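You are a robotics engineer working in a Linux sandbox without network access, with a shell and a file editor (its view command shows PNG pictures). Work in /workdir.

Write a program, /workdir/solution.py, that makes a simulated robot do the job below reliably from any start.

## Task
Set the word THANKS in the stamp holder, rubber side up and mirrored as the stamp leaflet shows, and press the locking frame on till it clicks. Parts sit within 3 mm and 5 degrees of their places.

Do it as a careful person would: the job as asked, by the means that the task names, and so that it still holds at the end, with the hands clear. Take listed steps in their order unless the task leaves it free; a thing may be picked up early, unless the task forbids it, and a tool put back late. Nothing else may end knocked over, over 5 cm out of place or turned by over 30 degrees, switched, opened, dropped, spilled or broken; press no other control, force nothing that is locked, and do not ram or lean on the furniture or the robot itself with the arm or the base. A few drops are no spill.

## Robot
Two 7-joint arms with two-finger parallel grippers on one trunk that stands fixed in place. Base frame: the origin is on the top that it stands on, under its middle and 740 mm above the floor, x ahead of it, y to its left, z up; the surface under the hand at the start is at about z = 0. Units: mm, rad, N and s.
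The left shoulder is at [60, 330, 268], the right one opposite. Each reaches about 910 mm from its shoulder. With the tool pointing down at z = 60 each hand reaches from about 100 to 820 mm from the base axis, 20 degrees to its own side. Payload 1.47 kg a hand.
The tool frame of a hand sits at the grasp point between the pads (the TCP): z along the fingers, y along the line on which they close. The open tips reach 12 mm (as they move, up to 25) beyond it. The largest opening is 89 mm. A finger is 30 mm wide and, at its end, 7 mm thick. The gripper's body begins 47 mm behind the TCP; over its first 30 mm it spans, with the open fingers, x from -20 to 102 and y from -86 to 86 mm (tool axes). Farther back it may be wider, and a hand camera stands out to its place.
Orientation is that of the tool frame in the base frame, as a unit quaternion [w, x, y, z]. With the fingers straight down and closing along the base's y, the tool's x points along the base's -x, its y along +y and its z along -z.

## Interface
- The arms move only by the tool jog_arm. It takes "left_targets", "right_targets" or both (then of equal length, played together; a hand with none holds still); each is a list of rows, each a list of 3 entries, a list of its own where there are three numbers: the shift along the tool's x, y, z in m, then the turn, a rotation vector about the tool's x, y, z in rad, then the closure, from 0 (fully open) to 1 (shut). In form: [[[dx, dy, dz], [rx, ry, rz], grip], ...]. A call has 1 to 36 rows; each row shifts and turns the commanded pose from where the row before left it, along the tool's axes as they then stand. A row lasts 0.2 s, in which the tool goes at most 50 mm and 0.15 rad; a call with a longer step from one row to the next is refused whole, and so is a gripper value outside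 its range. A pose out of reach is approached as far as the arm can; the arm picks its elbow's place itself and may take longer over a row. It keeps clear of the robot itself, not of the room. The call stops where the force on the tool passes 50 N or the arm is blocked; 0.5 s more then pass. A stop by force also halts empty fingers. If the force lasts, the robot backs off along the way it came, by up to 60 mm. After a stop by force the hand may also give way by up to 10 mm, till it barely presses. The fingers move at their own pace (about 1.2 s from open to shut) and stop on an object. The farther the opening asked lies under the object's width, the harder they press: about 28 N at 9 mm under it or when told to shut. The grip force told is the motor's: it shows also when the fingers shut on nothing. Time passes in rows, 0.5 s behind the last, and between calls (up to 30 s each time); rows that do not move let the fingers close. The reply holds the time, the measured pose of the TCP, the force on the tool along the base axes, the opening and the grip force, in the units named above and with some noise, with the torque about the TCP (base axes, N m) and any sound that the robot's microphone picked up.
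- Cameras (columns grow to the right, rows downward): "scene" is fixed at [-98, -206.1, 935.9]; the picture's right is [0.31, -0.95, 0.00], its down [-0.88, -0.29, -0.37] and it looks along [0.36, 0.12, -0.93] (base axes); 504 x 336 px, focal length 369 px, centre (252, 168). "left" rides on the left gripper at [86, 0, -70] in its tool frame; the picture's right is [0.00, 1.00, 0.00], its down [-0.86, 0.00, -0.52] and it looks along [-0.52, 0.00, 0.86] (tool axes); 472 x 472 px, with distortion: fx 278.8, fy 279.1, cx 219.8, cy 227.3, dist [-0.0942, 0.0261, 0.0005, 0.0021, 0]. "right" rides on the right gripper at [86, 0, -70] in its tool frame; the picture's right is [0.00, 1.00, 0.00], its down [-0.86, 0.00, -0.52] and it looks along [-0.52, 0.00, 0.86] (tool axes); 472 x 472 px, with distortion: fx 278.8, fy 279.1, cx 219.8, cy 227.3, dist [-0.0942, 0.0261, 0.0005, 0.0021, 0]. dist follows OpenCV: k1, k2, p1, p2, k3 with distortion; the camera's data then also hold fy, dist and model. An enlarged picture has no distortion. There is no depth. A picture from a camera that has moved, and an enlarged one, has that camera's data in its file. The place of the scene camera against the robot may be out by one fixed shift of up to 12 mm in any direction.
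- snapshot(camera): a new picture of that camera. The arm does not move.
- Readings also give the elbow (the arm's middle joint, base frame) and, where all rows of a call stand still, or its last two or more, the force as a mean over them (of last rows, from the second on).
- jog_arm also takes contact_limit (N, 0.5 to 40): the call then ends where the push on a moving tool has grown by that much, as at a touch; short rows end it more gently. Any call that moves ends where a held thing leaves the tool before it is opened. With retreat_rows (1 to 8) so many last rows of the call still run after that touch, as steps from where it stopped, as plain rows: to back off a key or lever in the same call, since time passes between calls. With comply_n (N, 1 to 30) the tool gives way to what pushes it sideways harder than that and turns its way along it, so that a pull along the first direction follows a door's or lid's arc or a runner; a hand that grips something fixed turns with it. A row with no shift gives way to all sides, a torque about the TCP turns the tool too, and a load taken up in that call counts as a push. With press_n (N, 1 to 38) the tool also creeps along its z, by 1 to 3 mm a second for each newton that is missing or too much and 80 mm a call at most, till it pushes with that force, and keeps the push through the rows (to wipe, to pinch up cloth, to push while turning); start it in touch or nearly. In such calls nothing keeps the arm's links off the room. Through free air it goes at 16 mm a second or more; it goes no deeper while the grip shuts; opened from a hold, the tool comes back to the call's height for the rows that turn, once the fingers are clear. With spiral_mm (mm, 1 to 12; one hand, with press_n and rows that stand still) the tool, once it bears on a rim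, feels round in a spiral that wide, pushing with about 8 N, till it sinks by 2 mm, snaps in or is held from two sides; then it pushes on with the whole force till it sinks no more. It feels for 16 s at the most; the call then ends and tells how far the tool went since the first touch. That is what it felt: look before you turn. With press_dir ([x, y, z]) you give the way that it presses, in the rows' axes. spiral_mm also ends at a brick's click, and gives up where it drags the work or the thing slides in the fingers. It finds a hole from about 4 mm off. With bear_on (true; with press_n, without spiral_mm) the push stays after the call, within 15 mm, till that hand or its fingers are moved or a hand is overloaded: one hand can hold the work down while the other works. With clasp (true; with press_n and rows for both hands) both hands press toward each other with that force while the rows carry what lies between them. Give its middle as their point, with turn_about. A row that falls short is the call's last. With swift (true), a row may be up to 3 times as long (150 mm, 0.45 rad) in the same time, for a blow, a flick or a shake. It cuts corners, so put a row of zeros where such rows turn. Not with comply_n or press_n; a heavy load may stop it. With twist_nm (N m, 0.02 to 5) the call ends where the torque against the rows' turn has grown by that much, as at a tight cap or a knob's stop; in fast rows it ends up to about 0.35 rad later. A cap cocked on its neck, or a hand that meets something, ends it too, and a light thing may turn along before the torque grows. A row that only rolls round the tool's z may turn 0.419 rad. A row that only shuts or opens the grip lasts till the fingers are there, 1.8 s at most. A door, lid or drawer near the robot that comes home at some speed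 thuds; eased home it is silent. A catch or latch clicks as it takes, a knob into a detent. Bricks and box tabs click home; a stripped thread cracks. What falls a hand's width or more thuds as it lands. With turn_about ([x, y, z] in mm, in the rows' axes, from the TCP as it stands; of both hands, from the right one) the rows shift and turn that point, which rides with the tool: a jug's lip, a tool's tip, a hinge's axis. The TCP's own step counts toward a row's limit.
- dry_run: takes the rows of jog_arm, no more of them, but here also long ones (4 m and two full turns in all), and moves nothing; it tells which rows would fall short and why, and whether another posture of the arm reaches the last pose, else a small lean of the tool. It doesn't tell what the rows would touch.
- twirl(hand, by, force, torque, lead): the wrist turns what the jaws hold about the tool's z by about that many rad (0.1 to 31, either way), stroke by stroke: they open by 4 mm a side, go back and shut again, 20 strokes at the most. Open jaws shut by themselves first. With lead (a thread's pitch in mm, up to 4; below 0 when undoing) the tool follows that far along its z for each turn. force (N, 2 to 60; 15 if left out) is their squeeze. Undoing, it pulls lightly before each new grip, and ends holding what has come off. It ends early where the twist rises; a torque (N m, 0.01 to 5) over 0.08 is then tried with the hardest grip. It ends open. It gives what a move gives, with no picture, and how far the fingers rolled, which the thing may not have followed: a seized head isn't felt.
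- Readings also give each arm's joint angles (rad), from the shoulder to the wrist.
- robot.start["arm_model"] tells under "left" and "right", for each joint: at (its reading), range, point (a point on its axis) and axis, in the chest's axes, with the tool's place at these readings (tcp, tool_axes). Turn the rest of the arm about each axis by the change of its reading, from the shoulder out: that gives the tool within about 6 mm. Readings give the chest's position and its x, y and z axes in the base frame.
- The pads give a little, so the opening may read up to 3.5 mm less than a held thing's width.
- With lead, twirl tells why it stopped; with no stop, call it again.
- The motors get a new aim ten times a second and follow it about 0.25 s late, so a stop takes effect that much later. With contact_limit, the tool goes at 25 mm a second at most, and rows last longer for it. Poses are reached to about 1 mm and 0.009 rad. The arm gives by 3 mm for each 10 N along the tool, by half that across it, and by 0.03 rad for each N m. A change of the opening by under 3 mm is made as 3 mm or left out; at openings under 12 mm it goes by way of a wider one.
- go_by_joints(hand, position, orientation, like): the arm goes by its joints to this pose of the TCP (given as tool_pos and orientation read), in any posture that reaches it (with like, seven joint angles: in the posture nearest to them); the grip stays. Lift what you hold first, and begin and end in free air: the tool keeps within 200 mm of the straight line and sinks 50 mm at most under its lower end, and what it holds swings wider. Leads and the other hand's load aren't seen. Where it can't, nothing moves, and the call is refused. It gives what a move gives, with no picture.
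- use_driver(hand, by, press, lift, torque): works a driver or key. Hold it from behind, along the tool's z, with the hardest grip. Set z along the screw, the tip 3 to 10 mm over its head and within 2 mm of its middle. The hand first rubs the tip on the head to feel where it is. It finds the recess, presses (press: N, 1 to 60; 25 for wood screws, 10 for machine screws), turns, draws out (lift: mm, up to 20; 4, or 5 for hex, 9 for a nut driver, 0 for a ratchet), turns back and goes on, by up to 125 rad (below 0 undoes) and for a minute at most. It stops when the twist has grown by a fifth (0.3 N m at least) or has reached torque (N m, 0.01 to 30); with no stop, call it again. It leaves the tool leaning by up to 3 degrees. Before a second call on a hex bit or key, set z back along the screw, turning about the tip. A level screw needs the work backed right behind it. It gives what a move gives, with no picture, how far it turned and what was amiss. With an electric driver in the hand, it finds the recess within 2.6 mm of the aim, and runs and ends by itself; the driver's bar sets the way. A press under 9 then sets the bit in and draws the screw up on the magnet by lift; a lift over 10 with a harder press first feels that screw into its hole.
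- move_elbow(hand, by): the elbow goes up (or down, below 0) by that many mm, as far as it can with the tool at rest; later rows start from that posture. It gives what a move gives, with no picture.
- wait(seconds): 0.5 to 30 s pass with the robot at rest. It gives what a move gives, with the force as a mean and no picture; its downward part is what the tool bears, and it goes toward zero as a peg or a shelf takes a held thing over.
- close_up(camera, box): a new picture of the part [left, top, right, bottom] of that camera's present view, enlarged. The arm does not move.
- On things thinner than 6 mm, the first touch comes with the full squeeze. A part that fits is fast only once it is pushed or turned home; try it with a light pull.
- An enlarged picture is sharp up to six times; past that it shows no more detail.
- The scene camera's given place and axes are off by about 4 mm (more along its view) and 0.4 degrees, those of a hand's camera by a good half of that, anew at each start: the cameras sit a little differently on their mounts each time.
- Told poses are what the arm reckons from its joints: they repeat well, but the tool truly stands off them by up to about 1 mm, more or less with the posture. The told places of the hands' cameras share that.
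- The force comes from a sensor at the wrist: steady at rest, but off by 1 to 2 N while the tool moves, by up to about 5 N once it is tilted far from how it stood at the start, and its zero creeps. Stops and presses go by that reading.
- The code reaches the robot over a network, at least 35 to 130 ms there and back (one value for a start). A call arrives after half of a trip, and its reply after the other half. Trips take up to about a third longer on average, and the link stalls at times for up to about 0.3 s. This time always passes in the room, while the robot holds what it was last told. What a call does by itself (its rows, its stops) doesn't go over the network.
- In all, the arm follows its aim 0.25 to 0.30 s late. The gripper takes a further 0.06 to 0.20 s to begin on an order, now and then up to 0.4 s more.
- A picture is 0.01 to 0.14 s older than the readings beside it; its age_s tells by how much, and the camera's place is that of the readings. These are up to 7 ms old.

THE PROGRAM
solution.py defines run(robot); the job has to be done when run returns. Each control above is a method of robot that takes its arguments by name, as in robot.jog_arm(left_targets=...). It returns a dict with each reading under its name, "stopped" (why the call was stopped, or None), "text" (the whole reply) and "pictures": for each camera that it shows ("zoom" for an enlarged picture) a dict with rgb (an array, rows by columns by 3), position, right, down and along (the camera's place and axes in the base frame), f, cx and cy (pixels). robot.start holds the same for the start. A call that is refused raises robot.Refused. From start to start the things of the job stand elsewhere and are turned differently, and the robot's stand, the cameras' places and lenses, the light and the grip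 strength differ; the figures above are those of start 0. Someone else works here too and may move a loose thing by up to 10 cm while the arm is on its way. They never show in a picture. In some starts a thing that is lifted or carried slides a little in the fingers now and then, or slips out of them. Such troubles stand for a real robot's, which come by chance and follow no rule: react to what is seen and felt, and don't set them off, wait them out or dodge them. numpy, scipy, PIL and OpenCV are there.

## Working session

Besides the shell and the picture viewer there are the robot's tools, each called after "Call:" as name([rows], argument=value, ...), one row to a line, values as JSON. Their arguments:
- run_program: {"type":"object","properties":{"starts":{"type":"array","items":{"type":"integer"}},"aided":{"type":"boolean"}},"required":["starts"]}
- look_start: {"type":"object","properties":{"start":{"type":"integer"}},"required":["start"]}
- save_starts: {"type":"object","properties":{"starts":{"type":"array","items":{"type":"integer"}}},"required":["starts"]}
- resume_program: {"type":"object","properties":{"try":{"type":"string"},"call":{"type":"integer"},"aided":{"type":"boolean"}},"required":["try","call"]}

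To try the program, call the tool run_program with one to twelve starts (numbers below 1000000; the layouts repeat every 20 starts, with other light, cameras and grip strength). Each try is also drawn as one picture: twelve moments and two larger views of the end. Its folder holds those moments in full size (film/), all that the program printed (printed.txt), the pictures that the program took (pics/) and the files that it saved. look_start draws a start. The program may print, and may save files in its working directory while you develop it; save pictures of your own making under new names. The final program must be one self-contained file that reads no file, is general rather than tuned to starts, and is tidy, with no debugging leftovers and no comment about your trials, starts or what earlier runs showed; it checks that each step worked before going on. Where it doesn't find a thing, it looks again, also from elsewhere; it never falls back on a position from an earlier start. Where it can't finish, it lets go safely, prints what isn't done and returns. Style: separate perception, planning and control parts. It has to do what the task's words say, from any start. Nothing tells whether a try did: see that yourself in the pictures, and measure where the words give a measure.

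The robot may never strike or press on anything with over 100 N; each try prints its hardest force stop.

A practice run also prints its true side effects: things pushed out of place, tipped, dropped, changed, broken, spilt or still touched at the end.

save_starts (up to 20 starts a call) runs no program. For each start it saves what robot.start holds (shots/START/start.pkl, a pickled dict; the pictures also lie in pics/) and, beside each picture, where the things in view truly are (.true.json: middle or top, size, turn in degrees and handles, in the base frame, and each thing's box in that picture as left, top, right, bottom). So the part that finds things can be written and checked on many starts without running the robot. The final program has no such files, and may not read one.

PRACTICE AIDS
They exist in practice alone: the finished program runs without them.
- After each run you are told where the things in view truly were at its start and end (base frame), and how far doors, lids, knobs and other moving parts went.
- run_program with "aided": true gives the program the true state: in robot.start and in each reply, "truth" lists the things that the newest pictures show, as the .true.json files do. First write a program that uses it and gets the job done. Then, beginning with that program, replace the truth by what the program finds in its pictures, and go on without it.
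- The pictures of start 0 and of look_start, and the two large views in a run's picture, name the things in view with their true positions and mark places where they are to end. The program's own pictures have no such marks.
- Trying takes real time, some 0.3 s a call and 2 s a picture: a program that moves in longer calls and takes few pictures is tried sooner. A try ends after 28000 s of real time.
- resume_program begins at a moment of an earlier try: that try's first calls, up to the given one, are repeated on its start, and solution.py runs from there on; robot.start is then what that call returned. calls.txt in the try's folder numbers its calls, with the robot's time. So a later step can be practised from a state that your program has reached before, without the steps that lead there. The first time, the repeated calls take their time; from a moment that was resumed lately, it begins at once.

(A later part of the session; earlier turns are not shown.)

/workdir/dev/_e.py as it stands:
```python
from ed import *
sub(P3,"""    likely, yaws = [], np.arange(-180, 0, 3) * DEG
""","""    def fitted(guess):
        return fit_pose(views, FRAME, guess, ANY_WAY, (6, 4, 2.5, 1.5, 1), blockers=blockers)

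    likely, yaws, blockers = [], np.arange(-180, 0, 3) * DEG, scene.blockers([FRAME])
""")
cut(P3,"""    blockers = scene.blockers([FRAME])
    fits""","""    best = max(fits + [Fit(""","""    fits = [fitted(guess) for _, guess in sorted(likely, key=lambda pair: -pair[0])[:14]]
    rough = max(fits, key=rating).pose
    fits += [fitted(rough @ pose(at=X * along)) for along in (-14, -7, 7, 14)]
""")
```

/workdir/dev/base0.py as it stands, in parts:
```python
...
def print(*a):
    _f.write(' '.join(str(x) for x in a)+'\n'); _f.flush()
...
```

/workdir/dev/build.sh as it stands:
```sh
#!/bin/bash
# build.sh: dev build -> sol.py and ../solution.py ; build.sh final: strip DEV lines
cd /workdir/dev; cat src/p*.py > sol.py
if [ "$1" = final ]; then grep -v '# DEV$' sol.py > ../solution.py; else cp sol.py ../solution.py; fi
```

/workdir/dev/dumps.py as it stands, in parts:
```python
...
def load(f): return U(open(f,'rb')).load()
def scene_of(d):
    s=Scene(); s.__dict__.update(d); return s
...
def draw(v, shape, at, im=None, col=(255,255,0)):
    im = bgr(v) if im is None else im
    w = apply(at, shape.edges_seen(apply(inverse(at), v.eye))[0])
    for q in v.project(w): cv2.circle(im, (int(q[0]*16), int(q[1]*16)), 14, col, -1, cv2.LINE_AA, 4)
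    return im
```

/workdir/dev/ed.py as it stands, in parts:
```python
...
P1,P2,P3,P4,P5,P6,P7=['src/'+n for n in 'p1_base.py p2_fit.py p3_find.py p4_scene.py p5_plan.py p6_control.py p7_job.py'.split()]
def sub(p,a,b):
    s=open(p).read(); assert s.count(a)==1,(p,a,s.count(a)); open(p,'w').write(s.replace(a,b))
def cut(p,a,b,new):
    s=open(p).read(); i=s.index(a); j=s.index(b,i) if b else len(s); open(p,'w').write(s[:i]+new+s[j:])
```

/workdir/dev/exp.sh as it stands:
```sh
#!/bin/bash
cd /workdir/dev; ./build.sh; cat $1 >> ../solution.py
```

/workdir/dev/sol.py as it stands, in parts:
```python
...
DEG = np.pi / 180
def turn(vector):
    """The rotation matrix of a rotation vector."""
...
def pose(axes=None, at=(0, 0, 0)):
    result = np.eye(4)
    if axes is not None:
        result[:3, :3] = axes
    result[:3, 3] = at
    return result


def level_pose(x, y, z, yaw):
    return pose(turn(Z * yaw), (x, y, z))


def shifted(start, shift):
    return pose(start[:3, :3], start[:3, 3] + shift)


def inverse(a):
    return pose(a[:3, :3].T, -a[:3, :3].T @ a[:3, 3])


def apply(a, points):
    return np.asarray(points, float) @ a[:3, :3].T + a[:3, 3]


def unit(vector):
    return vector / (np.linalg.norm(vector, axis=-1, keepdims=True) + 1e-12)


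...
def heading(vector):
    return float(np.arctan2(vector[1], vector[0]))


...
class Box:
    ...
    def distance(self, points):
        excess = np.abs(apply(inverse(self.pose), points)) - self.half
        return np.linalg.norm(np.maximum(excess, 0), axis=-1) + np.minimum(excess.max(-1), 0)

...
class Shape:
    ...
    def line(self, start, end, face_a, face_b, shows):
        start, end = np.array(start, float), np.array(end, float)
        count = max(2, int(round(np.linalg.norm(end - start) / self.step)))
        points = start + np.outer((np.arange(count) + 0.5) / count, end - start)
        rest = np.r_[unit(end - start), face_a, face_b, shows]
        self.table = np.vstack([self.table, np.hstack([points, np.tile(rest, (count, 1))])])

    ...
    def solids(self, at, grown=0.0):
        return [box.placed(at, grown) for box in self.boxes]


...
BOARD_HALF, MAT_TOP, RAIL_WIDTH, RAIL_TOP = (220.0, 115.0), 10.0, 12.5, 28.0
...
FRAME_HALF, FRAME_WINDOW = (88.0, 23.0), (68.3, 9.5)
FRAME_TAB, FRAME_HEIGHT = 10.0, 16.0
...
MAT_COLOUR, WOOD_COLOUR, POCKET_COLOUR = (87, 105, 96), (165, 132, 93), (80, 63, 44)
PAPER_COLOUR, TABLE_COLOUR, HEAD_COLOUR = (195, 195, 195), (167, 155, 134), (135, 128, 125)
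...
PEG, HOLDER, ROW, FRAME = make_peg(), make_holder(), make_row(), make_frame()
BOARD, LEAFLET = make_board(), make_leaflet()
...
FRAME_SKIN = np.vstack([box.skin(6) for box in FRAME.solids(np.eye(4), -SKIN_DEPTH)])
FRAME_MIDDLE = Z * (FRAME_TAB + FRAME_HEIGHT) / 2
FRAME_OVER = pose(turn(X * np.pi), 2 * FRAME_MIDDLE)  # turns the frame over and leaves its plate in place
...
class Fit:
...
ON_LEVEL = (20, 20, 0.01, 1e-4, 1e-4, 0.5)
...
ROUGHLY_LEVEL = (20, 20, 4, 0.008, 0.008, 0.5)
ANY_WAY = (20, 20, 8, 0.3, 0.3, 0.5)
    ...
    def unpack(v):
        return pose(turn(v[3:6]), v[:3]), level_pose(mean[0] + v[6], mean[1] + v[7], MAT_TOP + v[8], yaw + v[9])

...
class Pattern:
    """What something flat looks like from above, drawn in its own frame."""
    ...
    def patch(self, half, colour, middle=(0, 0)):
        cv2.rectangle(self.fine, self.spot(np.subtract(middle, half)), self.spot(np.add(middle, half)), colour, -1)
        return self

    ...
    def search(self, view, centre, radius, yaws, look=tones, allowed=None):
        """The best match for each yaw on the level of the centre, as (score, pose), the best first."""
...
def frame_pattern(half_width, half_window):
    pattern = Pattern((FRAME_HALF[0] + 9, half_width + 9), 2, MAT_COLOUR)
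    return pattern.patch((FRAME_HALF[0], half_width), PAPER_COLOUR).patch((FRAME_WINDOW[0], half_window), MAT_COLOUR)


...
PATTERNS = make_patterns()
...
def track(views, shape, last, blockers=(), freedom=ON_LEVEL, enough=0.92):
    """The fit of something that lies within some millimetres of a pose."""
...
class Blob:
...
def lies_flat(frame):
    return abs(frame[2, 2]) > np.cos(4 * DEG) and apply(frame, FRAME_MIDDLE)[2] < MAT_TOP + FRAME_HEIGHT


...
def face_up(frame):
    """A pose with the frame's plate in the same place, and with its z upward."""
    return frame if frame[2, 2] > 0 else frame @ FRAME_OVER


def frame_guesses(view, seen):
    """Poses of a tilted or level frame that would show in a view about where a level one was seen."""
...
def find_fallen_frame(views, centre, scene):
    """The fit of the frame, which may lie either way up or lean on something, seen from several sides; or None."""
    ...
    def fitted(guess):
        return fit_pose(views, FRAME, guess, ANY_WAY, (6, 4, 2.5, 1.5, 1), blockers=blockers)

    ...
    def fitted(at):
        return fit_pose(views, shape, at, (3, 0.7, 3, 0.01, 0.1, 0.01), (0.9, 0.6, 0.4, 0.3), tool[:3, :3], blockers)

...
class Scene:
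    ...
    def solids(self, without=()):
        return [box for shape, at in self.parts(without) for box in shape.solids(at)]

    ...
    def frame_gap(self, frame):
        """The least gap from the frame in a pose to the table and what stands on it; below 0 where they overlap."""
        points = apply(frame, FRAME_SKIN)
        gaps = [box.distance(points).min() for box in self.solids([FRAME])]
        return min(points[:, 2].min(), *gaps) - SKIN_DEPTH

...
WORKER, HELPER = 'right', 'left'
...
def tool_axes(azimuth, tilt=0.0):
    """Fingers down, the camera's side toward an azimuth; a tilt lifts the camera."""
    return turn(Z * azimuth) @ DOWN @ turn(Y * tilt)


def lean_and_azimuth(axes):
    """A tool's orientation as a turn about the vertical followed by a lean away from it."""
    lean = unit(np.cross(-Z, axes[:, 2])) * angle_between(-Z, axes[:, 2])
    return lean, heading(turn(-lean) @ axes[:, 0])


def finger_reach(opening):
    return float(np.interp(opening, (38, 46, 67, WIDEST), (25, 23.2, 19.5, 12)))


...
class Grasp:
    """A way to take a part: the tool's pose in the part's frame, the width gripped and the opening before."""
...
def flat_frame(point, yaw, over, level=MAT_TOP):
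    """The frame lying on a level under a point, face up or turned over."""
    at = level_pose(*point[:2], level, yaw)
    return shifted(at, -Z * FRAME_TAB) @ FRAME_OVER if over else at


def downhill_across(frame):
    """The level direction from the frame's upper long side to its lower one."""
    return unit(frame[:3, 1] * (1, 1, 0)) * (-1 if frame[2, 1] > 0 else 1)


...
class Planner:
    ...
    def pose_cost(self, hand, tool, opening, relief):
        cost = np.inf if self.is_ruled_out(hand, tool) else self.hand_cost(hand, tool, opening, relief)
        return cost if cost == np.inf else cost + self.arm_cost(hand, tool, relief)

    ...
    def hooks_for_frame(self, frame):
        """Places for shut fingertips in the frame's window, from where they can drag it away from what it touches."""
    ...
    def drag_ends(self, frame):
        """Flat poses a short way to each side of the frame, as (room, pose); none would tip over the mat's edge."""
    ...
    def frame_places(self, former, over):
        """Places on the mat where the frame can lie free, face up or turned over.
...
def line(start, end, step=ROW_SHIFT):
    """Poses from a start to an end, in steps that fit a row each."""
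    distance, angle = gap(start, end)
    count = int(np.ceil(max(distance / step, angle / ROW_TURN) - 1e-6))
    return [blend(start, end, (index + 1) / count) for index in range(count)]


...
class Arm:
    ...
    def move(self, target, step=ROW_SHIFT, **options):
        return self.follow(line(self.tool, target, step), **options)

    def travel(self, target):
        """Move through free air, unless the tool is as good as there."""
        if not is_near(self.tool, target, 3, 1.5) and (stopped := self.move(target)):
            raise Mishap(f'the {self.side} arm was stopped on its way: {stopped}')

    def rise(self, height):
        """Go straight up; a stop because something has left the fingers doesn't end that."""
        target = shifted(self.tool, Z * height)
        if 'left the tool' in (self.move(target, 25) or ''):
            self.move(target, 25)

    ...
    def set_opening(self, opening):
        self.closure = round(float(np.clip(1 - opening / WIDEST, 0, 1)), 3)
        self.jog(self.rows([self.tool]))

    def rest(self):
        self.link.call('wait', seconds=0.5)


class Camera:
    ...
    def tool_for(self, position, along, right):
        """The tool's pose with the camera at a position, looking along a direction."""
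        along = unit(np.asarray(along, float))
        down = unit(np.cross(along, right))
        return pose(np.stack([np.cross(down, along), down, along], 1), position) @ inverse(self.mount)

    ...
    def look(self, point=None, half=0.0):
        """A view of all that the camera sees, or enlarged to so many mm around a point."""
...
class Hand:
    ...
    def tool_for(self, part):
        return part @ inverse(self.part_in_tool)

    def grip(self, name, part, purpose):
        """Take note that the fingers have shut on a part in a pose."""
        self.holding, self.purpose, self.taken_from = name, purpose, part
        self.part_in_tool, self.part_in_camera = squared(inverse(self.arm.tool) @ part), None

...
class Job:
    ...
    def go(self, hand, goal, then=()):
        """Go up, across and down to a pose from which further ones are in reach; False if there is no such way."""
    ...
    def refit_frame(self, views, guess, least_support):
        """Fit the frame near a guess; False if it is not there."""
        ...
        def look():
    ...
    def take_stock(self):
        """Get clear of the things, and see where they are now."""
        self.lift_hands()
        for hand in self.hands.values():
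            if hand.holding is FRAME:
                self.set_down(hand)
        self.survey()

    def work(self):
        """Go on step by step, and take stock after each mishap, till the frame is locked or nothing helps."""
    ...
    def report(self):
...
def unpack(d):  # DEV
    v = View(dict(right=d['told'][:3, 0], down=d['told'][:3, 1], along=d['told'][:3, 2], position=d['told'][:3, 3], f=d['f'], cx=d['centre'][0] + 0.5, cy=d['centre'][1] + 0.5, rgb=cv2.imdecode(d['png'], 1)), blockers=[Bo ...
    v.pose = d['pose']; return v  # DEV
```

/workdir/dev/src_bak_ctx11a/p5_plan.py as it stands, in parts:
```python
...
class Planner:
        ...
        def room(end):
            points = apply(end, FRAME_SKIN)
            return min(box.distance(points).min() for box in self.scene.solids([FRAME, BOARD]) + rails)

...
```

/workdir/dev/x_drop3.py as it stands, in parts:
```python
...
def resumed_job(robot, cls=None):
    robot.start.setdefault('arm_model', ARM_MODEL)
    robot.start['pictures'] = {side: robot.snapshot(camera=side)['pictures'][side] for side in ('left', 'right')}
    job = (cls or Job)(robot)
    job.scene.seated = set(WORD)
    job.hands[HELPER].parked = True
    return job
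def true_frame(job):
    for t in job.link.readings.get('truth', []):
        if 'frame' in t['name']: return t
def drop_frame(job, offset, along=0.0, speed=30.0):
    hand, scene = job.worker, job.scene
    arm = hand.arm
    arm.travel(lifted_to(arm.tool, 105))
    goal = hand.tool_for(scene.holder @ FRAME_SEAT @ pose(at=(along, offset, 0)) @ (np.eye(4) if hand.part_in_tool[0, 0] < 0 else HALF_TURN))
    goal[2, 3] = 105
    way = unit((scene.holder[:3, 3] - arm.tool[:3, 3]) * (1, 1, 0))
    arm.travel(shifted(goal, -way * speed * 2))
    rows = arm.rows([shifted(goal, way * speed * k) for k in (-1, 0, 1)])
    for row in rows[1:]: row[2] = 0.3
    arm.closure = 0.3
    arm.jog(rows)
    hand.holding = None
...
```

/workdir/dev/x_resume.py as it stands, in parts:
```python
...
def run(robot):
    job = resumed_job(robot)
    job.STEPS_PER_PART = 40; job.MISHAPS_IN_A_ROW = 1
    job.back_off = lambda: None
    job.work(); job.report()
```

```bash
cd /workdir/dev; ls ../runs/069_start7025 | head -40; cat ed.sh ed.py; cat dumps.py; cat o2.txt | cut -c1-150 | tail -60
```

```text
calls.txt
fallen000.pkl
fallen001.pkl
fallen002.pkl
film
film.png
log.txt
pics
printed.txt
snap000.jpg
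snap001.jpg
snap002.jpg
snap003.jpg
snap004.jpg
solution.py
#!/bin/bash
# ed.sh < script : run an edit script with ed.py helpers, then build
cd /workdir/dev; { echo 'from ed import *'; cat; } > _e.py && python3 _e.py && ./build.sh
import os
os.chdir('/workdir/dev')
P1,P2,P3,P4,P5,P6,P7=['src/'+n for n in 'p1_base.py p2_fit.py p3_find.py p4_scene.py p5_plan.py p6_control.py p7_job.py'.split()]
def sub(p,a,b):
    s=open(p).read(); assert s.count(a)==1,(p,a,s.count(a)); open(p,'w').write(s.replace(a,b))
def cut(p,a,b,new):
    s=open(p).read(); i=s.index(a); j=s.index(b,i) if b else len(s); open(p,'w').write(s[:i]+new+s[j:])
import sys; sys.path.insert(0,'/workdir/dev')
import pickle, glob, cv2, numpy as np
import sol; from sol import *
class U(pickle.Unpickler):
    def find_class(self, m, n):
        return getattr(sol, n) if hasattr(sol, n) and m.startswith(('<', '__main__')) else super().find_class(m, n)
def load(f): return U(open(f,'rb')).load()
def scene_of(d):
    s=Scene(); s.__dict__.update(d); return s
def bgr(v): return np.clip(v.rgb,0,255).astype('u1')[:,:,::-1].copy()
def draw(v, shape, at, im=None, col=(255,255,0)):
    im = bgr(v) if im is None else im
    w = apply(at, shape.edges_seen(apply(inverse(at), v.eye))[0])
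    for q in v.project(w): cv2.circle(im, (int(q[0]*16), int(q[1]*16)), 14, col, -1, cv2.LINE_AA, 4)
    return im
031_start24/fallen001.pkl 4 [392.0, 13.0, 18.0] 180 -> 1.3 tilt 180 sup 0.93 10.8s 
031_start24/fallen006.pkl 4 [371.0, 32.0, 18.0] 180 -> 1.7 tilt 180 sup 0.98 10.8s 
031_start24/fallen011.pkl 4 [353.0, 24.0, 22.0] 21 -> 1.4 tilt 20 sup 0.78 10.1s 
031_start24/fallen013.pkl 4 [377.0, 6.0, 18.0] 180 -> 1.2 tilt 180 sup 0.97 10.1s 
031_start24/fallen018.pkl 4 [384.0, 15.0, 18.0] 180 -> 1.7 tilt 180 sup 0.95 10.5s 
035_start40/fallen006.pkl 4 [295.0, 0.0, 18.0] 0 -> 1.6 tilt 0 sup 0.97 10.2s 
035_start40/fallen043.pkl 4 [296.0, 0.0, 18.0] 0 -> 1.5 tilt 0 sup 0.96 11.0s 
035_start49/fallen007.pkl 4 [295.0, 0.0, 18.0] 0 -> 1.8 tilt 0 sup 0.95 10.5s 
035_start51/fallen016.pkl 4 [295.0, 50.0, 18.0] 0 -> 1.2 tilt 0 sup 0.93 9.6s 
035_start54/fallen006.pkl 4 [295.0, 50.0, 18.0] 0 -> 1.3 tilt 1 sup 0.97 9.8s 
035_start54/fallen056.pkl 4 [297.0, 50.0, 18.0] 0 -> 1.7 tilt 1 sup 0.94 10.2s 
039_start40/fallen006.pkl 4 [295.0, 0.0, 18.0] 0 -> 1.5 tilt 1 sup 0.96 11.2s 
039_start49/fallen007.pkl 4 [295.0, 0.0, 18.0] 0 -> 1.6 tilt 0 sup 0.96 8.8s 
039_start49/fallen041.pkl 4 [297.0, 0.0, 18.0] 0 -> 1.6 tilt 0 sup 0.95 8.3s 
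039_start51/fallen013.pkl 4 [295.0, 50.0, 18.0] 0 -> 1.3 tilt 0 sup 0.93 9.6s 
039_start54/fallen006.pkl 4 [295.0, 50.0, 18.0] 0 -> 1.5 tilt 0 sup 0.97 9.5s 
040_start0/fallen006.pkl 4 [295.0, 0.0, 18.0] 0 -> 1.8 tilt 1 sup 0.94 10.7s 
041_start49/fallen007.pkl 4 [295.0, 0.0, 18.0] 0 -> 1.9 tilt 0 sup 0.94 9.1s 
042_start71/fallen006.pkl 4 [295.0, 50.0, 18.0] 0 -> 1.6 tilt 1 sup 0.91 9.9s 
042_start74/fallen006.pkl 4 [295.0, 50.0, 18.0] 0 -> 0.9 tilt 0 sup 0.95 9.5s 
053_start100/fallen006.pkl 4 [295.0, 0.0, 18.0] 0 -> 1.0 tilt 1 sup 0.94 10.2s 
053_start11/fallen006.pkl 4 [295.0, 50.0, 18.0] 0 -> 1.7 tilt 1 sup 0.95 9.8s 
053_start14/fallen006.pkl 4 [295.0, 50.0, 18.0] 0 -> 0.9 tilt 1 sup 0.93 9.9s 
056_start111/fallen006.pkl 4 [295.0, 50.0, 18.0] 0 -> 0.9 tilt 0 sup 0.94 9.4s 
056_start129/fallen006.pkl 4 [295.0, 0.0, 18.0] 0 -> 1.3 tilt 1 sup 0.92 9.8s 
057_start111/fallen000.pkl 4 [205.0, 51.0, 47.0] 46 -> 1.7 tilt 46 sup 0.98 9.6s 
058_start111/fallen000.pkl 4 [205.0, 51.0, 47.0] 46 -> 1.5 tilt 46 sup 0.98 8.7s 
058_start111/fallen001.pkl 4 [176.0, 52.0, 24.0] 38 -> 9.3 tilt 142 sup 0.95 9.0s BAD
059_start111/fallen000.pkl 4 [205.0, 51.0, 47.0] 46 -> 12.3 tilt 134 sup 0.82 9.2s BAD
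059_start111/fallen001.pkl 4 [175.0, 59.0, 24.0] 40 -> 9.5 tilt 140 sup 0.98 9.0s BAD
060_start111/fallen000.pkl 4 [205.0, 51.0, 47.0] 46 -> 1.7 tilt 46 sup 0.98 9.5s 
060_start111/fallen001.pkl 4 [179.0, 51.0, 25.0] 42 -> 8.7 tilt 139 sup 0.98 8.9s BAD
060_start111/fallen002.pkl 4 [170.0, 54.0, 22.0] 23 -> 9.6 tilt 157 sup 0.85 8.4s BAD
061_start120/fallen006.pkl 4 [295.0, 0.0, 18.0] 0 -> 1.5 tilt 1 sup 0.93 9.4s 
061_start124/fallen032.pkl 4 [306.0, 2.0, 47.0] 46 -> 1.1 tilt 46 sup 1.00 9.4s 
061_start124/fallen033.pkl 4 [270.0, 2.0, 23.0] 25 -> 10.2 tilt 155 sup 0.86 9.1s BAD
061_start131/fallen006.pkl 4 [295.0, 50.0, 18.0] 0 -> 1.3 tilt 1 sup 0.92 9.7s 
061_start134/fallen006.pkl 4 [295.0, 50.0, 18.0] 0 -> 0.9 tilt 1 sup 0.94 9.6s 
062_start120/fallen000.pkl 4 [295.0, 0.0, 18.0] 0 -> 1.5 tilt 1 sup 0.92 10.2s 
062_start120/fallen002.pkl 4 [270.0, 3.0, 18.0] 180 -> 1.7 tilt 180 sup 0.96 9.5s 
062_start120/fallen003.pkl 4 [296.0, 1.0, 18.0] 180 -> 1.5 tilt 180 sup 0.88 8.8s 
062_start120/fallen008.pkl 4 [212.0, 0.0, 47.0] 46 -> 0.6 tilt 46 sup 0.81 8.7s 
062_start120/fallen009.pkl 4 [238.0, 0.0, 25.0] 42 -> 1.9 tilt 42 sup 0.88 8.2s 
062_start120/fallen010.pkl 4 [248.0, -2.0, 23.0] 26 -> 8.8 tilt 155 sup 0.80 7.9s BAD
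062_start120/fallen011.pkl 4 [262.0, 0.0, 18.0] 0 -> 1.1 tilt 0 sup 0.97 8.5s 
062_start120/fallen012.pkl 4 [289.0, 0.0, 18.0] 0 -> 1.7 tilt 0 sup 0.91 9.2s 
062_start120/fallen014.pkl 4 [286.0, -5.0, 18.0] 180 -> 1.9 tilt 180 sup 1.00 9.2s 
062_start120/fallen019.pkl 4 [163.0, -9.0, 28.0] 150 -> 0.5 tilt 150 sup 0.80 10.5s 
062_start120/fallen020.pkl 4 [151.0, -6.0, 18.0] 180 -> 0.6 tilt 180 sup 0.76 9.5s 
062_start120/fallen021.pkl 4 [124.0, -7.0, 18.0] 180 -> 1.2 tilt 180 sup 0.89 9.0s 
062_start120/fallen022.pkl 4 [104.0, -7.0, 15.0] 160 -> 1.7 tilt 160 sup 0.92 9.9s 
063_start125/fallen001.pkl 4 [370.0, -55.0, 18.0] 180 -> 0.5 tilt 180 sup 0.97 9.8s 
063_start125/fallen002.pkl 4 [397.0, -54.0, 18.0] 180 -> 0.8 tilt 180 sup 0.93 8.8s 
063_start125/fallen007.pkl 4 [282.0, -50.0, 25.0] 45 -> 9.9 tilt 135 sup 0.95 7.8s BAD
063_start125/fallen008.pkl 4 [277.0, -51.0, 23.0] 30 -> 9.9 tilt 150 sup 0.94 7.6s BAD
063_start125/fallen010.pkl 4 [374.0, -45.0, 18.0] 180 -> 0.5 tilt 180 sup 0.97 9.6s 
063_start125/fallen011.pkl 4 [401.0, -45.0, 18.0] 180 -> 0.5 tilt 180 sup 0.94 8.3s 
063_start125/fallen016.pkl 4 [251.0, -54.0, 18.0] 180 -> 0.7 tilt 179 sup 1.00 8.2s 
063_start125/fallen017.pkl 4 [224.0, -54.0, 18.0] 180 -> 0.5 tilt 180 sup 1.00 9.2s 
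063_start125/fallen018.pkl 4 [202.0, -55.0, 15.0] 162 -> 2.0 tilt 162 sup 0.86 8.8s 
```

```bash
cd /workdir/dev; ./ed.sh <<'E'
sub(P3,'''# The frame seen squarely, and at a slant.
FRAME_PATTERNS = [PATTERNS[FRAME], frame_pattern(16, 4)]
''','''# The frame seen squarely and at a slant, and its upper side when it stands on edge.
FRAME_PATTERNS = [PATTERNS[FRAME], frame_pattern(16, 4)]
FRAME_EDGE_PATTERN = Pattern((FRAME_HALF[0] + 9, 14), 2, MAT_COLOUR).patch((FRAME_HALF[0], 4), PAPER_COLOUR)
''')
sub(P3,'''def levelled(frame):''','''def stands_on_edge(frame):
    return abs(frame[2, 1]) > np.cos(8 * DEG)


def levelled(frame):''')
sub(P3,'''which may lie either way up or lean on something, seen from several sides; or None."""''','''which may lie either way up, lean or stand on edge, seen from several sides; or None."""''')
sub(P3,'''    likely, yaws, blockers = [], np.arange(-180, 0, 3) * DEG, scene.blockers([FRAME])
    for view, pattern in itertools.product(views, FRAME_PATTERNS):
        _, seen = pattern.search(view, (*centre[:2], MAT_TOP + 18), 200, yaws, whiteness, before_leaflet)[0]
        guesses = frame_guesses(view, seen)
''','''    def spotted(view, pattern, height):
        yaws = np.arange(-180, 0, 3) * DEG
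        return pattern.search(view, (*centre[:2], MAT_TOP + height), 200, yaws, whiteness, before_leaflet)[0][1]

    likely, blockers = [], scene.blockers([FRAME])
    for view, pattern in itertools.product(views, FRAME_PATTERNS):
        guesses = frame_guesses(view, spotted(view, pattern, 18))
''')
sub(P3,'''    rough = max(fits, key=rating).pose
''','''    fits += [fitted(spotted(view, FRAME_EDGE_PATTERN, 2 * FRAME_HALF[1]) @ FRAME_ON_EDGE) for view in views]
    rough = max(fits, key=rating).pose
''')
sub(P1,'''FRAME_SEAT = ''','''FRAME_ON_EDGE = pose(turn(X * np.pi / 2), -Z * FRAME_HALF[1]) @ pose(at=-FRAME_MIDDLE)  # from its upper side's middle
FRAME_SEAT = ''')
E
cat > t_edge.py <<'E'
from dumps import *
import time, sys
np.set_printoptions(precision=2, suppress=True, linewidth=200)
sol.note = lambda *a: print('   ', *a)
for f in sys.argv[1:]:
    views, centre, sc, truth = load(f)
    t = [t for t in (truth or []) if 'frame' in t['name']]
    views=[unpack(v) for v in views]; scene=scene_of(sc)
    t0=time.time(); fit=find_fallen_frame(views, centre, scene)
    print(f, centre, len(views), t and t[0]['centre'], fit and (apply(fit.pose,FRAME_MIDDLE), fit.pose[:3,2], fit.support, fit.count), time.time()-t0)
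    if fit: cv2.imwrite('a.png', np.hstack([draw(v, FRAME, fit.pose) for v in views]))
E
cat build.sh; python t_edge.py ../runs/069_start7025/fallen00{2,1,0}.pkl
```

```text
#!/bin/bash
# build.sh: dev build -> sol.py and ../solution.py ; build.sh final: strip DEV lines
cd /workdir/dev; cat src/p*.py > sol.py
if [ "$1" = final ]; then grep -v '# DEV$' sol.py > ../solution.py; else cp sol.py ../solution.py; fi
    fallen [(0.2, 1919), (0.23, 1919), (0.2, 1921), (0.19, 1912), (0.23, 1831), (0.2, 1848)] [392.72  13.76  35.17] [-1.   -0.03 -0.01] 0.66 1.6085077267421788
../runs/069_start7025/fallen002.pkl [345.73 130.8   10.  ] 4 [398.0, 14.0, 33.0] (array([392.72,  13.76,  35.17]), array([-1.  , -0.03, -0.01]), 0.7048367261886597, 1592) 14.672277450561523
    fallen [(0.27, 975), (0.13, 1442), (0.26, 1016), (0.41, 398), (0.13, 440), (0.11, 476)] [393.36 -18.73  24.48] [-1.    0.01 -0.04] 0.12 -6.453568589267721
../runs/069_start7025/fallen001.pkl [ 345.71 -229.2    10.  ] 4 [398.0, 14.0, 33.0] None 15.537083387374878
    fallen [(0.19, 1957), (0.24, 1645), (0.19, 1958), (0.24, 1649), (0.24, 1793), (0.21, 1986)] [392.13  13.78  31.98] [ 1.    0.03 -0.02] 0.64 -1.26351247829838
../runs/069_start7025/fallen000.pkl [345.72 -49.2   10.  ] 4 [398.0, 14.0, 33.0] (array([392.13,  13.78,  31.98]), array([ 1.  ,  0.03, -0.02]), 0.6805711388587952, 1375) 13.78735065460205
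```

View /workdir/dev/a.png

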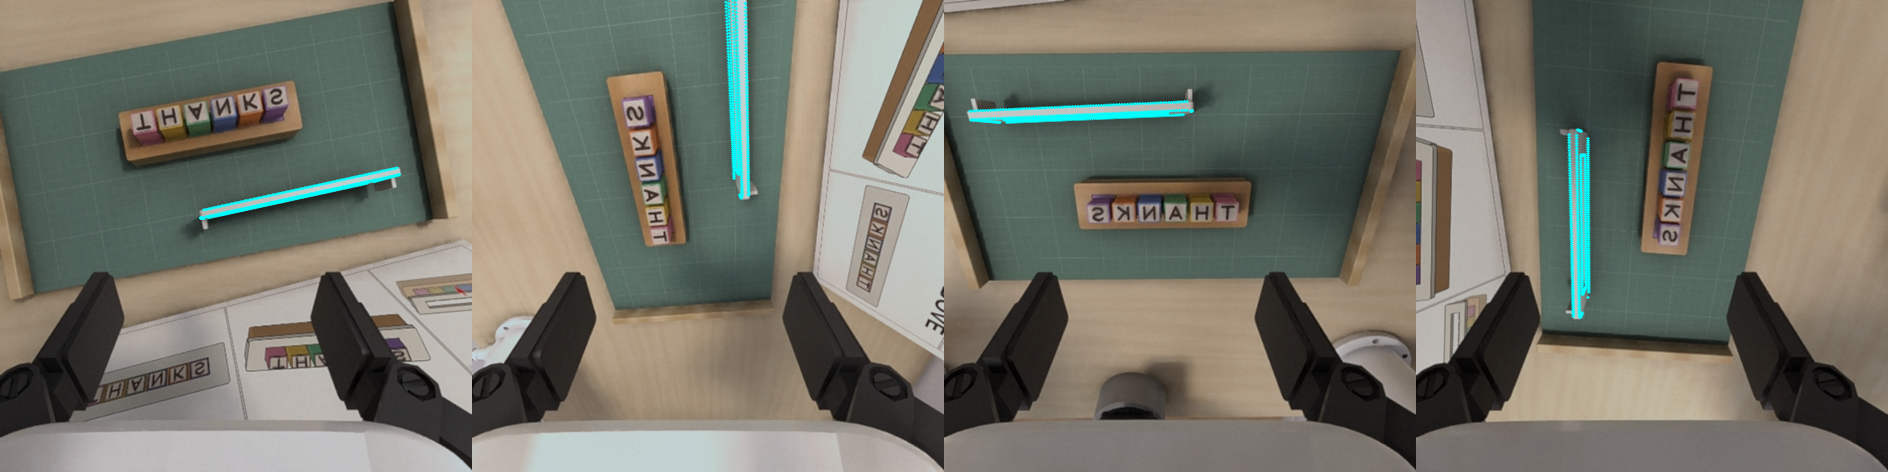

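```bash
cd /workdir/dev; ./ed.sh <<'E'
cut(P5,'def downhill_across(frame):','def squared(','')
sub(P5,'''        yield 'drag', self.hooks_for_frame(frame)
''','''        if not stands_on_edge(frame):
            yield 'drag', self.hooks_for_frame(frame)
''')
cut(P5,'    def drag_ends(self, frame):','    def frame_places(','''    def roomiest_beside(self, frame):
        """The flat pose a short way beside the frame where it has the most room and can't tip over the mat's edge."""
        scene, yaw, options = self.scene, heading(frame[:3, 0]), []
        mat, *rails = BOARD.solids(scene.board)
        for length in (-30, 30, -22, 22, -14, 14):
            spot = apply(frame, FRAME_MIDDLE) + length * crosswise(frame)
            inside = (BOARD_HALF - np.abs(apply(inverse(scene.board), spot)[:2])).min()
            if not 0 <= inside < 12:
                end = flat_frame(spot, yaw, frame[2, 2] < 0, MAT_TOP if inside > 0 else 0.0)
                obstacles = scene.solids([FRAME, BOARD]) + rails + ([] if inside > 0 else [mat])
                options.append((min(box.distance(apply(end, FRAME_SKIN)).min() for box in obstacles), end))
        return max(options, key=lambda option: option[0])[1]

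    def drag(self, frame, tool):
        """Poses for a tool hooked into the frame that draw it flat, a short way to where it has the most room."""
        end = self.roomiest_beside(frame)
        aside = crosswise(frame, toward=end[:3, 3])
        downhill = frame[:3, 1] * np.sign(frame[:3, 1] @ aside)
        tips = apply(face_up(end), ((inverse(frame) @ tool)[0, 3], 0, FRAME_HEIGHT - (6.5 if end[2, 2] > 0 else 4)))
        slid = shifted(tool, 12 * unit(aside + downhill))
        upright = pose(tool_axes(lean_and_azimuth(tool[:3, :3])[1]), tips + Z * finger_reach(0))
        return line(tool, slid, 4) + line(slid, upright, 4)

    def nudges_for_frame(self, frame):
        """Places for shut fingertips behind the frame's upper edge, from where they can push it flat.

        One that leans is pushed downhill; one that stands on edge is tipped over, at best to where it has room.
        """
        relief = self.relief([FRAME])
        edge = apply(frame, FRAME_MIDDLE + Y * np.copysign(FRAME_HALF[1], frame[2, 1]))
        if stands_on_edge(frame):
            roomier = crosswise(frame, toward=self.roomiest_beside(frame)[:3, 3])
            ways = (roomier, -roomier)
        else:
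            ways = (-crosswise(frame, toward=edge),)
        for away, depth, spin in itertools.product(ways, (11, 8, 5, 2), (-90 * DEG, 90 * DEG)):
            tool = pose(tool_axes(heading(away) + spin), edge - 15 * away + Z * (finger_reach(0) - depth))
            cost = sum(self.pose_cost(WORKER, at, 0, relief) for at in [tool, *self.nudge(frame, tool)])
            if np.isfinite(cost):
                yield Grasp(WORKER, inverse(frame) @ tool, 0, 0)

    @staticmethod
    def nudge(frame, tool):
        return line(tool, shifted(tool, -56 * crosswise(frame, toward=tool[:3, 3])), 4)

''')
sub(P5,'''def squared(''','''def crosswise(frame, toward=None):
    """The level direction across the frame's length; of the two, the one toward a point."""
    across = unit(np.cross(Z, frame[:3, 0]))
    return -across if toward is not None and across @ (toward - apply(frame, FRAME_MIDDLE)) < 0 else across


def squared(''')
sub(P7,'''            if not self.refit_frame([self.hands[grasp.hand].camera.look(frame[:3, 3], 110)], frame, 0.7):
''','''            view = self.hands[grasp.hand].camera.look(frame[:3, 3], 110)
            if not self.refit_frame([view], frame, 0.5 if stands_on_edge(frame) else 0.7):
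''')
E
grep -n "downhill_across\|drag_ends" src/*.py; sed -i 's/MISHAPS_IN_A_ROW = 1/MISHAPS_IN_A_ROW = 3/' x_resume.py; ./exp.sh x_resume.py
```

```text
(no output)
```

Call:
resume_program(try="068_start7025", call=486, aided=true)

```text
start 7025: the program ran to its end; ended at 749 s after 271 calls; force stops 0; side effects: none; picture: runs/070_start7025/film.png
truly, at the start (base frame, mm): pink letter peg middle [255.0, -87.0, 28.0], turned 171.0 degrees; yellow letter peg middle [396.0, -191.0, 28.0], turned -16.0 degrees; green letter peg middle [223.0, 64.0, 28.0], turned -82.0 degrees; blue letter peg middle [221.0, -35.0, 28.0], turned 32.0 degrees; orange letter peg middle [344.0, 73.0, 28.0], turned 2.0 degrees; purple letter peg middle [266.0, -163.0, 28.0], turned 55.0 degrees; locking frame middle [395.0, -50.0, 18.0], turned -88.0 degrees; stamp leaflet middle [580.0, -12.0, 133.0], turned -86.0 degrees; stamp holder middle [309.0, -50.0, 21.0], turned -90.0 degrees; stamp project board middle [327.0, -50.0, 14.0], turned -90.0 degrees
truly, at the end (base frame, mm): pink letter peg middle [311.0, -107.0, 38.0], turned -90.0 degrees; yellow letter peg middle [311.0, -84.0, 38.0], turned 90.0 degrees; green letter peg middle [311.0, -60.0, 38.0], turned -90.0 degrees; blue letter peg middle [311.0, -37.0, 38.0], turned 90.0 degrees; orange letter peg middle [310.0, -14.0, 38.0], turned -90.0 degrees; purple letter peg middle [310.0, 9.0, 38.0], turned 90.0 degrees; locking frame middle [310.0, -49.0, 30.0], turned -89.0 degrees; stamp holder middle [310.0, -49.0, 21.0], turned -90.0 degrees; stamp project board middle [327.0, -50.0, 14.0], turned -90.0 degrees; stamp leaflet middle [580.0, -12.0, 133.0], turned -86.0 degrees
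Looking again: the frame is no longer where it was
The word is set and the frame has clicked on.
```

```bash
cd /workdir; grep -v "^  jog\|^  swing\|^  snap\|^calib\|^seated\|^holder\|^  dry" runs/070_start7025/log.txt | cut -c1-200 | head -70
```

```text
bar 22.00 0.65 [308.94 -53.5   32.  ]
bar 16.00 0.27 [422.85   8.52  26.  ]
offset [-0.64  0.63  0.  ] [array([ 85.81,   0.19, -70.27]), array([ 85.43,   0.08, -70.74]), array([ 85.84,   0.02, -70.45]), array([ 85.59,   0.04, -70.18])]
mount [ 1.71 -0.06 -0.8 ] [0.1  0.14 0.01] [308.97 -49.75  10.22]
bar 22.00 0.65 [307.79 -50.49  32.  ]
bar 16.00 0.27 [309.72 -48.43  26.  ]
survey {} [308.19 -50.2   10.89] 1
bar 16.00 0.28 [456.    60.75  26.  ]
survey {} [308.19 -50.2   10.89] 1
bar 16.00 0.33 [251.51 172.86  26.  ]
survey {} [308.19 -50.2   10.89] 1
bar 16.00 0.42 [ 372.58 -121.15   26.  ]
frame [ 372.58 -121.15   23.  ] [0. 0. 1.] 0.00 0 0.00
survey {} [308.19 -50.2   10.89] 1
bar 16.00 0.31 [ 307.32 -211.61   26.  ]
survey {} [308.19 -50.2   10.89] 1
fallen [(0.26, 1667), (0.17, 1921), (0.27, 1610), (0.33, 1401), (0.27, 1946), (0.19, 1968)] [392.13  13.7   33.3 ] [ 1.    0.03 -0.02] 0.67 -0.15
hover frame nudge right [  0.07 -36.71  -2.26] 0
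frame [392.55  13.71  30.07] [ 1.    0.03 -0.02] 0.67 235 -3.20
HOOK [5.63 0.  ] [  0.07 -36.71  -2.26]
bar 22.00 0.65 [307.79 -50.49  32.  ]
bar 16.00 0.27 [423.69  11.59  26.  ]
frame [391.84  13.    33.74] [1.   0.03 0.  ] 0.98 505 -0.20
survey {} [308.34 -50.18  10.93] 0
hover frame nudge right [  0.15 -37.02  -1.98] 0
frame [390.79  12.79  53.97] [1.   0.03 0.03] 0.76 271 20.30
MISHAP Mishap('the frame is no longer where it was')
bar 22.00 0.64 [307.79 -50.49  32.  ]
bar 16.00 0.28 [421.69  11.52  26.  ]
frame [390.13  12.59  36.54] [1.   0.01 0.  ] 0.95 505 0.40
survey {} [308.02 -50.38  10.69] 0
hover frame nudge right [  0.5  -37.06  -1.94] 0
frame [391.62  12.17  36.57] [1.   0.03 0.07] 0.72 325 0.40
HOOK [0.41 0.01] [  0.5  -37.06  -1.94]
bar 22.00 0.64 [307.79 -50.49  32.  ]
bar 16.00 0.65 [423.62  13.59  26.  ]
frame [391.44  14.53  40.33] [1.   0.04 0.02] 0.45 496 5.20
frame [423.3   13.67  22.68] [-0.  0.  1.] 0.99 525 -0.60
survey {} [308.26 -50.32  10.74] 0
hover frame insert right [ 0.  -0.  33.5] 60.00
frame [423.98  14.45  22.92] [-0. -0.  1.] 1.00 509 -0.20
held [-0.18  0.15 -0.22] [ 0.16 -0.11 -0.01] 0.72 557
held [-0.   -0.06 -0.04] [-0.05  0.02  0.06] 0.72 558
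held [-0.    0.01  0.01] [-0.05 -0.02 -0.  ] 0.74 558
lined up 7 [ 0.25  0.12 -0.36] 0.28
PLUNGE [0 0] [-0.31  0.44  0.95]
frame [309.75 -49.34  36.26] [ 0. -0.  1.] 1.00 243 -0.60
frame height 1.26
TOUCH frame [ 0.29  0.59 -1.5 ]
PRESS 24 [ 1.58  2.1  -0.2 ] 1
frame [309.98 -48.81  35.05] [-0. -0.  1.] 1.00 244 -0.50
frame height 0.05
```

```bash
cd /workdir/dev; ./ed.sh <<'E'
sub(P5,'''            ways = (roomier, -roomier)
        else:
            ways = (-crosswise(frame, toward=edge),)
''','''            behind, ways = 20, (roomier, -roomier)
        else:
            behind, ways = 15, (-crosswise(frame, toward=edge),)
''')
sub(P5,'edge - 15 * away','edge - behind * away')
sub(P7,'''        fit = track(views, FRAME, guess, blockers, ROUGHLY_LEVEL if lies_flat(guess) else ANY_WAY, least_support + 0.1)
''','''        freedom = ROUGHLY_LEVEL if lies_flat(guess) else ON_LEVEL if stands_on_edge(guess) else ANY_WAY
        fit = track(views, FRAME, guess, blockers, freedom, least_support + 0.1)
''')
E
python - <<'E'
s=open('x_drop3.py').read()
head=s[:s.index('def drop_frame')]
open('x_edge.py','w').write(head+'''def restand(job, rng):
    hand, scene = job.worker, job.scene
    arm = hand.arm
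    job.worker.camera.look(); t = true_frame(job)
    frame = scene.frame
    mid = apply(frame, FRAME_MIDDLE); yaw = heading(frame[:3, 0])
    arm.set_opening(34)
    for spin in (0, np.pi):
        tool = pose(tool_axes(yaw + spin), (mid[0], mid[1], MAT_TOP + 46 - 13 + 25))
        if job.go(hand, shifted(tool, Z * 55), then=[tool]): break
    else: return False
    arm.move(tool, 5, contact_limit=5); arm.set_opening(0)
    print('gripped', arm.opening)
    if arm.opening < 2: arm.set_opening(40); arm.rise(60); return False
    hand.grip(FRAME, frame, 'lay'); hand.part_in_tool = inverse(arm.tool) @ frame
    scene.frame = None
    arm.rise(70)
    for _ in range(400):
        spot = apply(scene.board, (rng.uniform(-110, 110), rng.uniform(-105, 105), 0))
        new_yaw = heading(scene.board[:3, 0]) + rng.uniform(-0.6, 0.6) + np.pi * rng.randrange(2)
        place = level_pose(spot[0], spot[1], MAT_TOP + 46, new_yaw) @ (FRAME_ON_EDGE if frame[2, 1] > 0 else FRAME_ON_EDGE @ FRAME_OVER)
        pts = apply(place, FRAME_SKIN)
        if np.abs(apply(inverse(scene.board), pts)[:, 1]).max() > 112 or scene.frame_gap(shifted(place, Z * 12)) < 9: continue
        goal = hand.tool_for(place)
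        if not np.isfinite(job.planner.pose_cost(WORKER, goal, 34, job.planner.relief())): continue
        if job.go(hand, shifted(goal, Z * 60), then=[goal]): break
    arm.travel(shifted(goal, Z * 8)); arm.move(shifted(goal, -Z * 5), 2, contact_limit=3)
    arm.set_opening(34); hand.holding = None; arm.rise(70); arm.rest()
    return True
def run(robot):
    import random, time
    rng = random.Random(time.time())
    job = resumed_job(robot)
    job.STEPS_PER_PART = 40; job.MISHAPS_IN_A_ROW = 3
    job.back_off = lambda: None
    job.take_stock()
    for k in range(4):
        if job.scene.frame is None or not stands_on_edge(job.scene.frame) or not restand(job, rng): break
        job.worker.camera.look(); t = true_frame(job)
        job.take_stock()
        f = job.scene.frame
        print('STAND', t and (t['centre'], t['yaw'], t['tilt']), None if f is None else (apply(f, FRAME_MIDDLE).round(1), f[:3, 2].round(2)))
    job.work(); job.report()
''')
E
./exp.sh x_edge.py
```

```text
(no output)
```

Call:
resume_program(try="068_start7025", call=486, aided=true)

```text
start 7025: the program ran to its end; ended at 879 s after 416 calls; force stops 0; side effects: none; picture: runs/071_start7025/film.png
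truly, at the start (base frame, mm): pink letter peg middle [255.0, -87.0, 28.0], turned 171.0 degrees; yellow letter peg middle [396.0, -191.0, 28.0], turned -16.0 degrees; green letter peg middle [223.0, 64.0, 28.0], turned -82.0 degrees; blue letter peg middle [221.0, -35.0, 28.0], turned 32.0 degrees; orange letter peg middle [344.0, 73.0, 28.0], turned 2.0 degrees; purple letter peg middle [266.0, -163.0, 28.0], turned 55.0 degrees; locking frame middle [395.0, -50.0, 18.0], turned -88.0 degrees; stamp leaflet middle [580.0, -12.0, 133.0], turned -86.0 degrees; stamp holder middle [309.0, -50.0, 21.0], turned -90.0 degrees; stamp project board middle [327.0, -50.0, 14.0], turned -90.0 degrees
truly, at the end (base frame, mm): pink letter peg middle [311.0, -107.0, 38.0], turned -90.0 degrees; yellow letter peg middle [310.0, -84.0, 38.0], turned 91.0 degrees; green letter peg middle [310.0, -60.0, 38.0], turned -90.0 degrees; blue letter peg middle [310.0, -37.0, 38.0], turned 90.0 degrees; orange letter peg middle [310.0, -14.0, 38.0], turned -90.0 degrees; purple letter peg middle [310.0, 9.0, 38.0], turned 90.0 degrees; locking frame middle [310.0, -49.0, 30.0], turned -89.0 degrees; stamp holder middle [310.0, -49.0, 21.0], turned -90.0 degrees; stamp project board middle [327.0, -50.0, 14.0], turned -90.0 degrees; stamp leaflet middle [580.0, -12.0, 133.0], turned -86.0 degrees
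gripped 6.0
STAND ([369.0, 13.0, 18.0], -87.0, 180) (array([368.7,  12.5,  13.6]), array([-0.  , -0.01, -1.  ]))
The word is set and the frame has clicked on.
```

```bash
cd /workdir; awk '/^fallen/{c++} c==1' runs/071_start7025/log.txt | cut -c1-230 | head -24
```

```text
fallen [(0.17, 2036), (0.27, 1955), (0.25, 1732), (0.18, 1958), (0.27, 1935), (0.18, 1964)] [392.31  13.58  32.71] [ 1.    0.03 -0.01] 0.67 -0.68
  jog r 1 {} [341.02   5.29 180.  ] q [ 0.89  0.1   0.07  2.05 -0.18  1.21  2.53] F [0.5, 0.4, 0.2] op 33.60 None 
  swing r [392.42  13.59 122.8 ] q [ 0.78  0.17  0.02  2.16 -0.01  0.82  2.35] [-0.02  0.    0.02 -0.01 -0.    0.01  0.01] None 
  jog r 11 {'contact_limit': 5} [392.92  13.79  68.4 ] q [ 0.78  0.27  0.02  2.2  -0.    0.66  2.33] F [0.4, 0.0, 0.2] op 33.60 None 
  jog r 1 {} [392.72  13.69  68.3 ] q [ 0.78  0.27  0.02  2.21 -0.01  0.65  2.34] F [0.3, 0.1, 0.3] op 6.00 None 
  jog r 3 {} [392.32  14.19 138.4 ] q [ 0.78  0.14  0.03  2.15 -0.01  0.85  2.34] F [0.5, 0.0, -0.1] op 0.00 stopped in row 3 (right hand): the held thing left the tool; the commanded pose is now the measured one 
  jog r 1 {} [392.22  13.99 138.2 ] q [ 0.78  0.14  0.03  2.15 -0.01  0.85  2.34] F [0.5, -0.1, 0.1] op 0.00 None 
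  swing r [223.42   7.59 129.  ] q [ 1.1  -0.15  0.01  2.51  0.02  0.8  -0.47] [-0.01  0.    0.01 -0.   -0.    0.    0.  ] None 
  jog r 2 {} [224.52   6.79  76.  ] q [ 1.09 -0.03  0.02  2.57  0.02  0.62 -0.48] F [0.0, -0.1, 0.1] op 0.00 None 
  jog r 7 {'contact_limit': 3} [223.22   7.39  64.3 ] q [ 1.09  0.01  0.02  2.57  0.02  0.58 -0.47] F [0.4, 0.0, 0.2] op 0.00 None 
  jog r 1 {} [223.32   7.29  64.3 ] q [ 1.09  0.    0.02  2.58  0.03  0.56 -0.48] F [0.2, 0.2, 0.2] op 33.90 None 
  jog r 3 {} [223.32   7.59 134.3 ] q [ 1.08 -0.17  0.03  2.52  0.03  0.81 -0.48] F [0.3, -0.1, -0.4] op 33.90 None 
  jog r 1 {} [223.42   7.69 134.3 ] q [ 1.08 -0.17  0.03  2.52  0.03  0.81 -0.48] F [0.3, 0.1, -0.2] op 88.80 None 
  swing r [260.32 -57.41 389.  ] q [ 0.81 -0.44 -0.    2.01  0.17  1.6  -2.38] [ 0. -0. -0.  0.  0. -0.  0.] None 
bar 22.00 0.63 [307.83 -50.43  32.  ]
  snap 3
holder False [308.14 -50.07  10.75] [  0.01   0.06 -89.84] 1.00 200
bar 16.00 0.80 [365.7   11.62  26.  ]
  snap 4
frame [368.03  12.2   13.33] [-0.    0.01  1.  ] 0.72 526 -6.40
survey {} [308.14 -50.07  10.75] 1
  swing r [271.02  80.29 317.  ] q [ 0.88 -0.09  0.09  1.91  0.26  1.31 -2.32] [-0.1   0.    0.09 -0.01  0.01  0.01 -0.01] None 
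bar 16.00 0.79 [365.63  13.62  26.  ]
  snap 5
```

Call:
resume_program(try="068_start7025", call=486, aided=true)

```text
start 7025: the program crashed; ended at 758 s after 278 calls; force stops 0; side effects: none; picture: runs/072_start7025/film.png
truly, at the start (base frame, mm): pink letter peg middle [255.0, -87.0, 28.0], turned 171.0 degrees; yellow letter peg middle [396.0, -191.0, 28.0], turned -16.0 degrees; green letter peg middle [223.0, 64.0, 28.0], turned -82.0 degrees; blue letter peg middle [221.0, -35.0, 28.0], turned 32.0 degrees; orange letter peg middle [344.0, 73.0, 28.0], turned 2.0 degrees; purple letter peg middle [266.0, -163.0, 28.0], turned 55.0 degrees; locking frame middle [395.0, -50.0, 18.0], turned -88.0 degrees; stamp leaflet middle [580.0, -12.0, 133.0], turned -86.0 degrees; stamp holder middle [309.0, -50.0, 21.0], turned -90.0 degrees; stamp project board middle [327.0, -50.0, 14.0], turned -90.0 degrees
truly, at the end (base frame, mm): pink letter peg middle [309.0, -108.0, 38.0], turned -90.0 degrees; yellow letter peg middle [309.0, -85.0, 38.0], turned 90.0 degrees; green letter peg middle [310.0, -61.0, 38.0], turned -90.0 degrees; blue letter peg middle [310.0, -38.0, 38.0], turned 90.0 degrees; orange letter peg middle [309.0, -15.0, 38.0], turned -90.0 degrees; purple letter peg middle [309.0, 8.0, 38.0], turned 90.0 degrees; locking frame middle [403.0, -129.0, 33.0], turned -71.0 degrees; stamp holder middle [309.0, -50.0, 21.0], turned -90.0 degrees; stamp project board middle [327.0, -50.0, 14.0], turned -90.0 degrees; stamp leaflet middle [580.0, -12.0, 133.0], turned -86.0 degrees
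gripped 6.0
STAND ([375.0, -89.0, 33.0], -76.0, 90) (array([369.1, -92.9,  34.3]), array([-0.97, -0.25,  0.04]))
gripped 6.0
STAND ([400.0, -147.0, 33.0], -105.0, 90) (array([ 394.1, -145.4,   34.9]), array([-0.96,  0.27, -0.01]))
gripped 6.0
Traceback (most recent call last):
  File "solution.py", line 2803, in run
    if job.scene.frame is None or not stands_on_edge(job.scene.frame) or not restand(job, rng): break
                                                                             ~~~~~~~^^^^^^^^^^
  File "solution.py", line 2791, in restand
    if job.go(hand, shifted(goal, Z * 60), then=[goal]): break
       ~~~~~~^^^^^^^^^^^^^^^^^^^^^^^^^^^^^^^^^^^^^^^^^^
  File "solution.py", line 2035, in go
    leg = self.drive(hand, route, router.legs(route, arm.ROWS_PER_CALL))
  File "solution.py", line 2057, in drive
    elif not arm.swing(stop.pose, stop.joints):
             ~~~~~~~~~^^^^^^^^^^^^^^^^^^^^^^^^
  File "solution.py", line 1885, in swing
    raise Mishap(f'the {self.side} arm was stopped on its way: {reply["stopped"]}')
<run_path>.Mishap: the right arm was stopped on its way: stopped (right hand): the held thing left the tool; the commanded pose is now the measured one
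```

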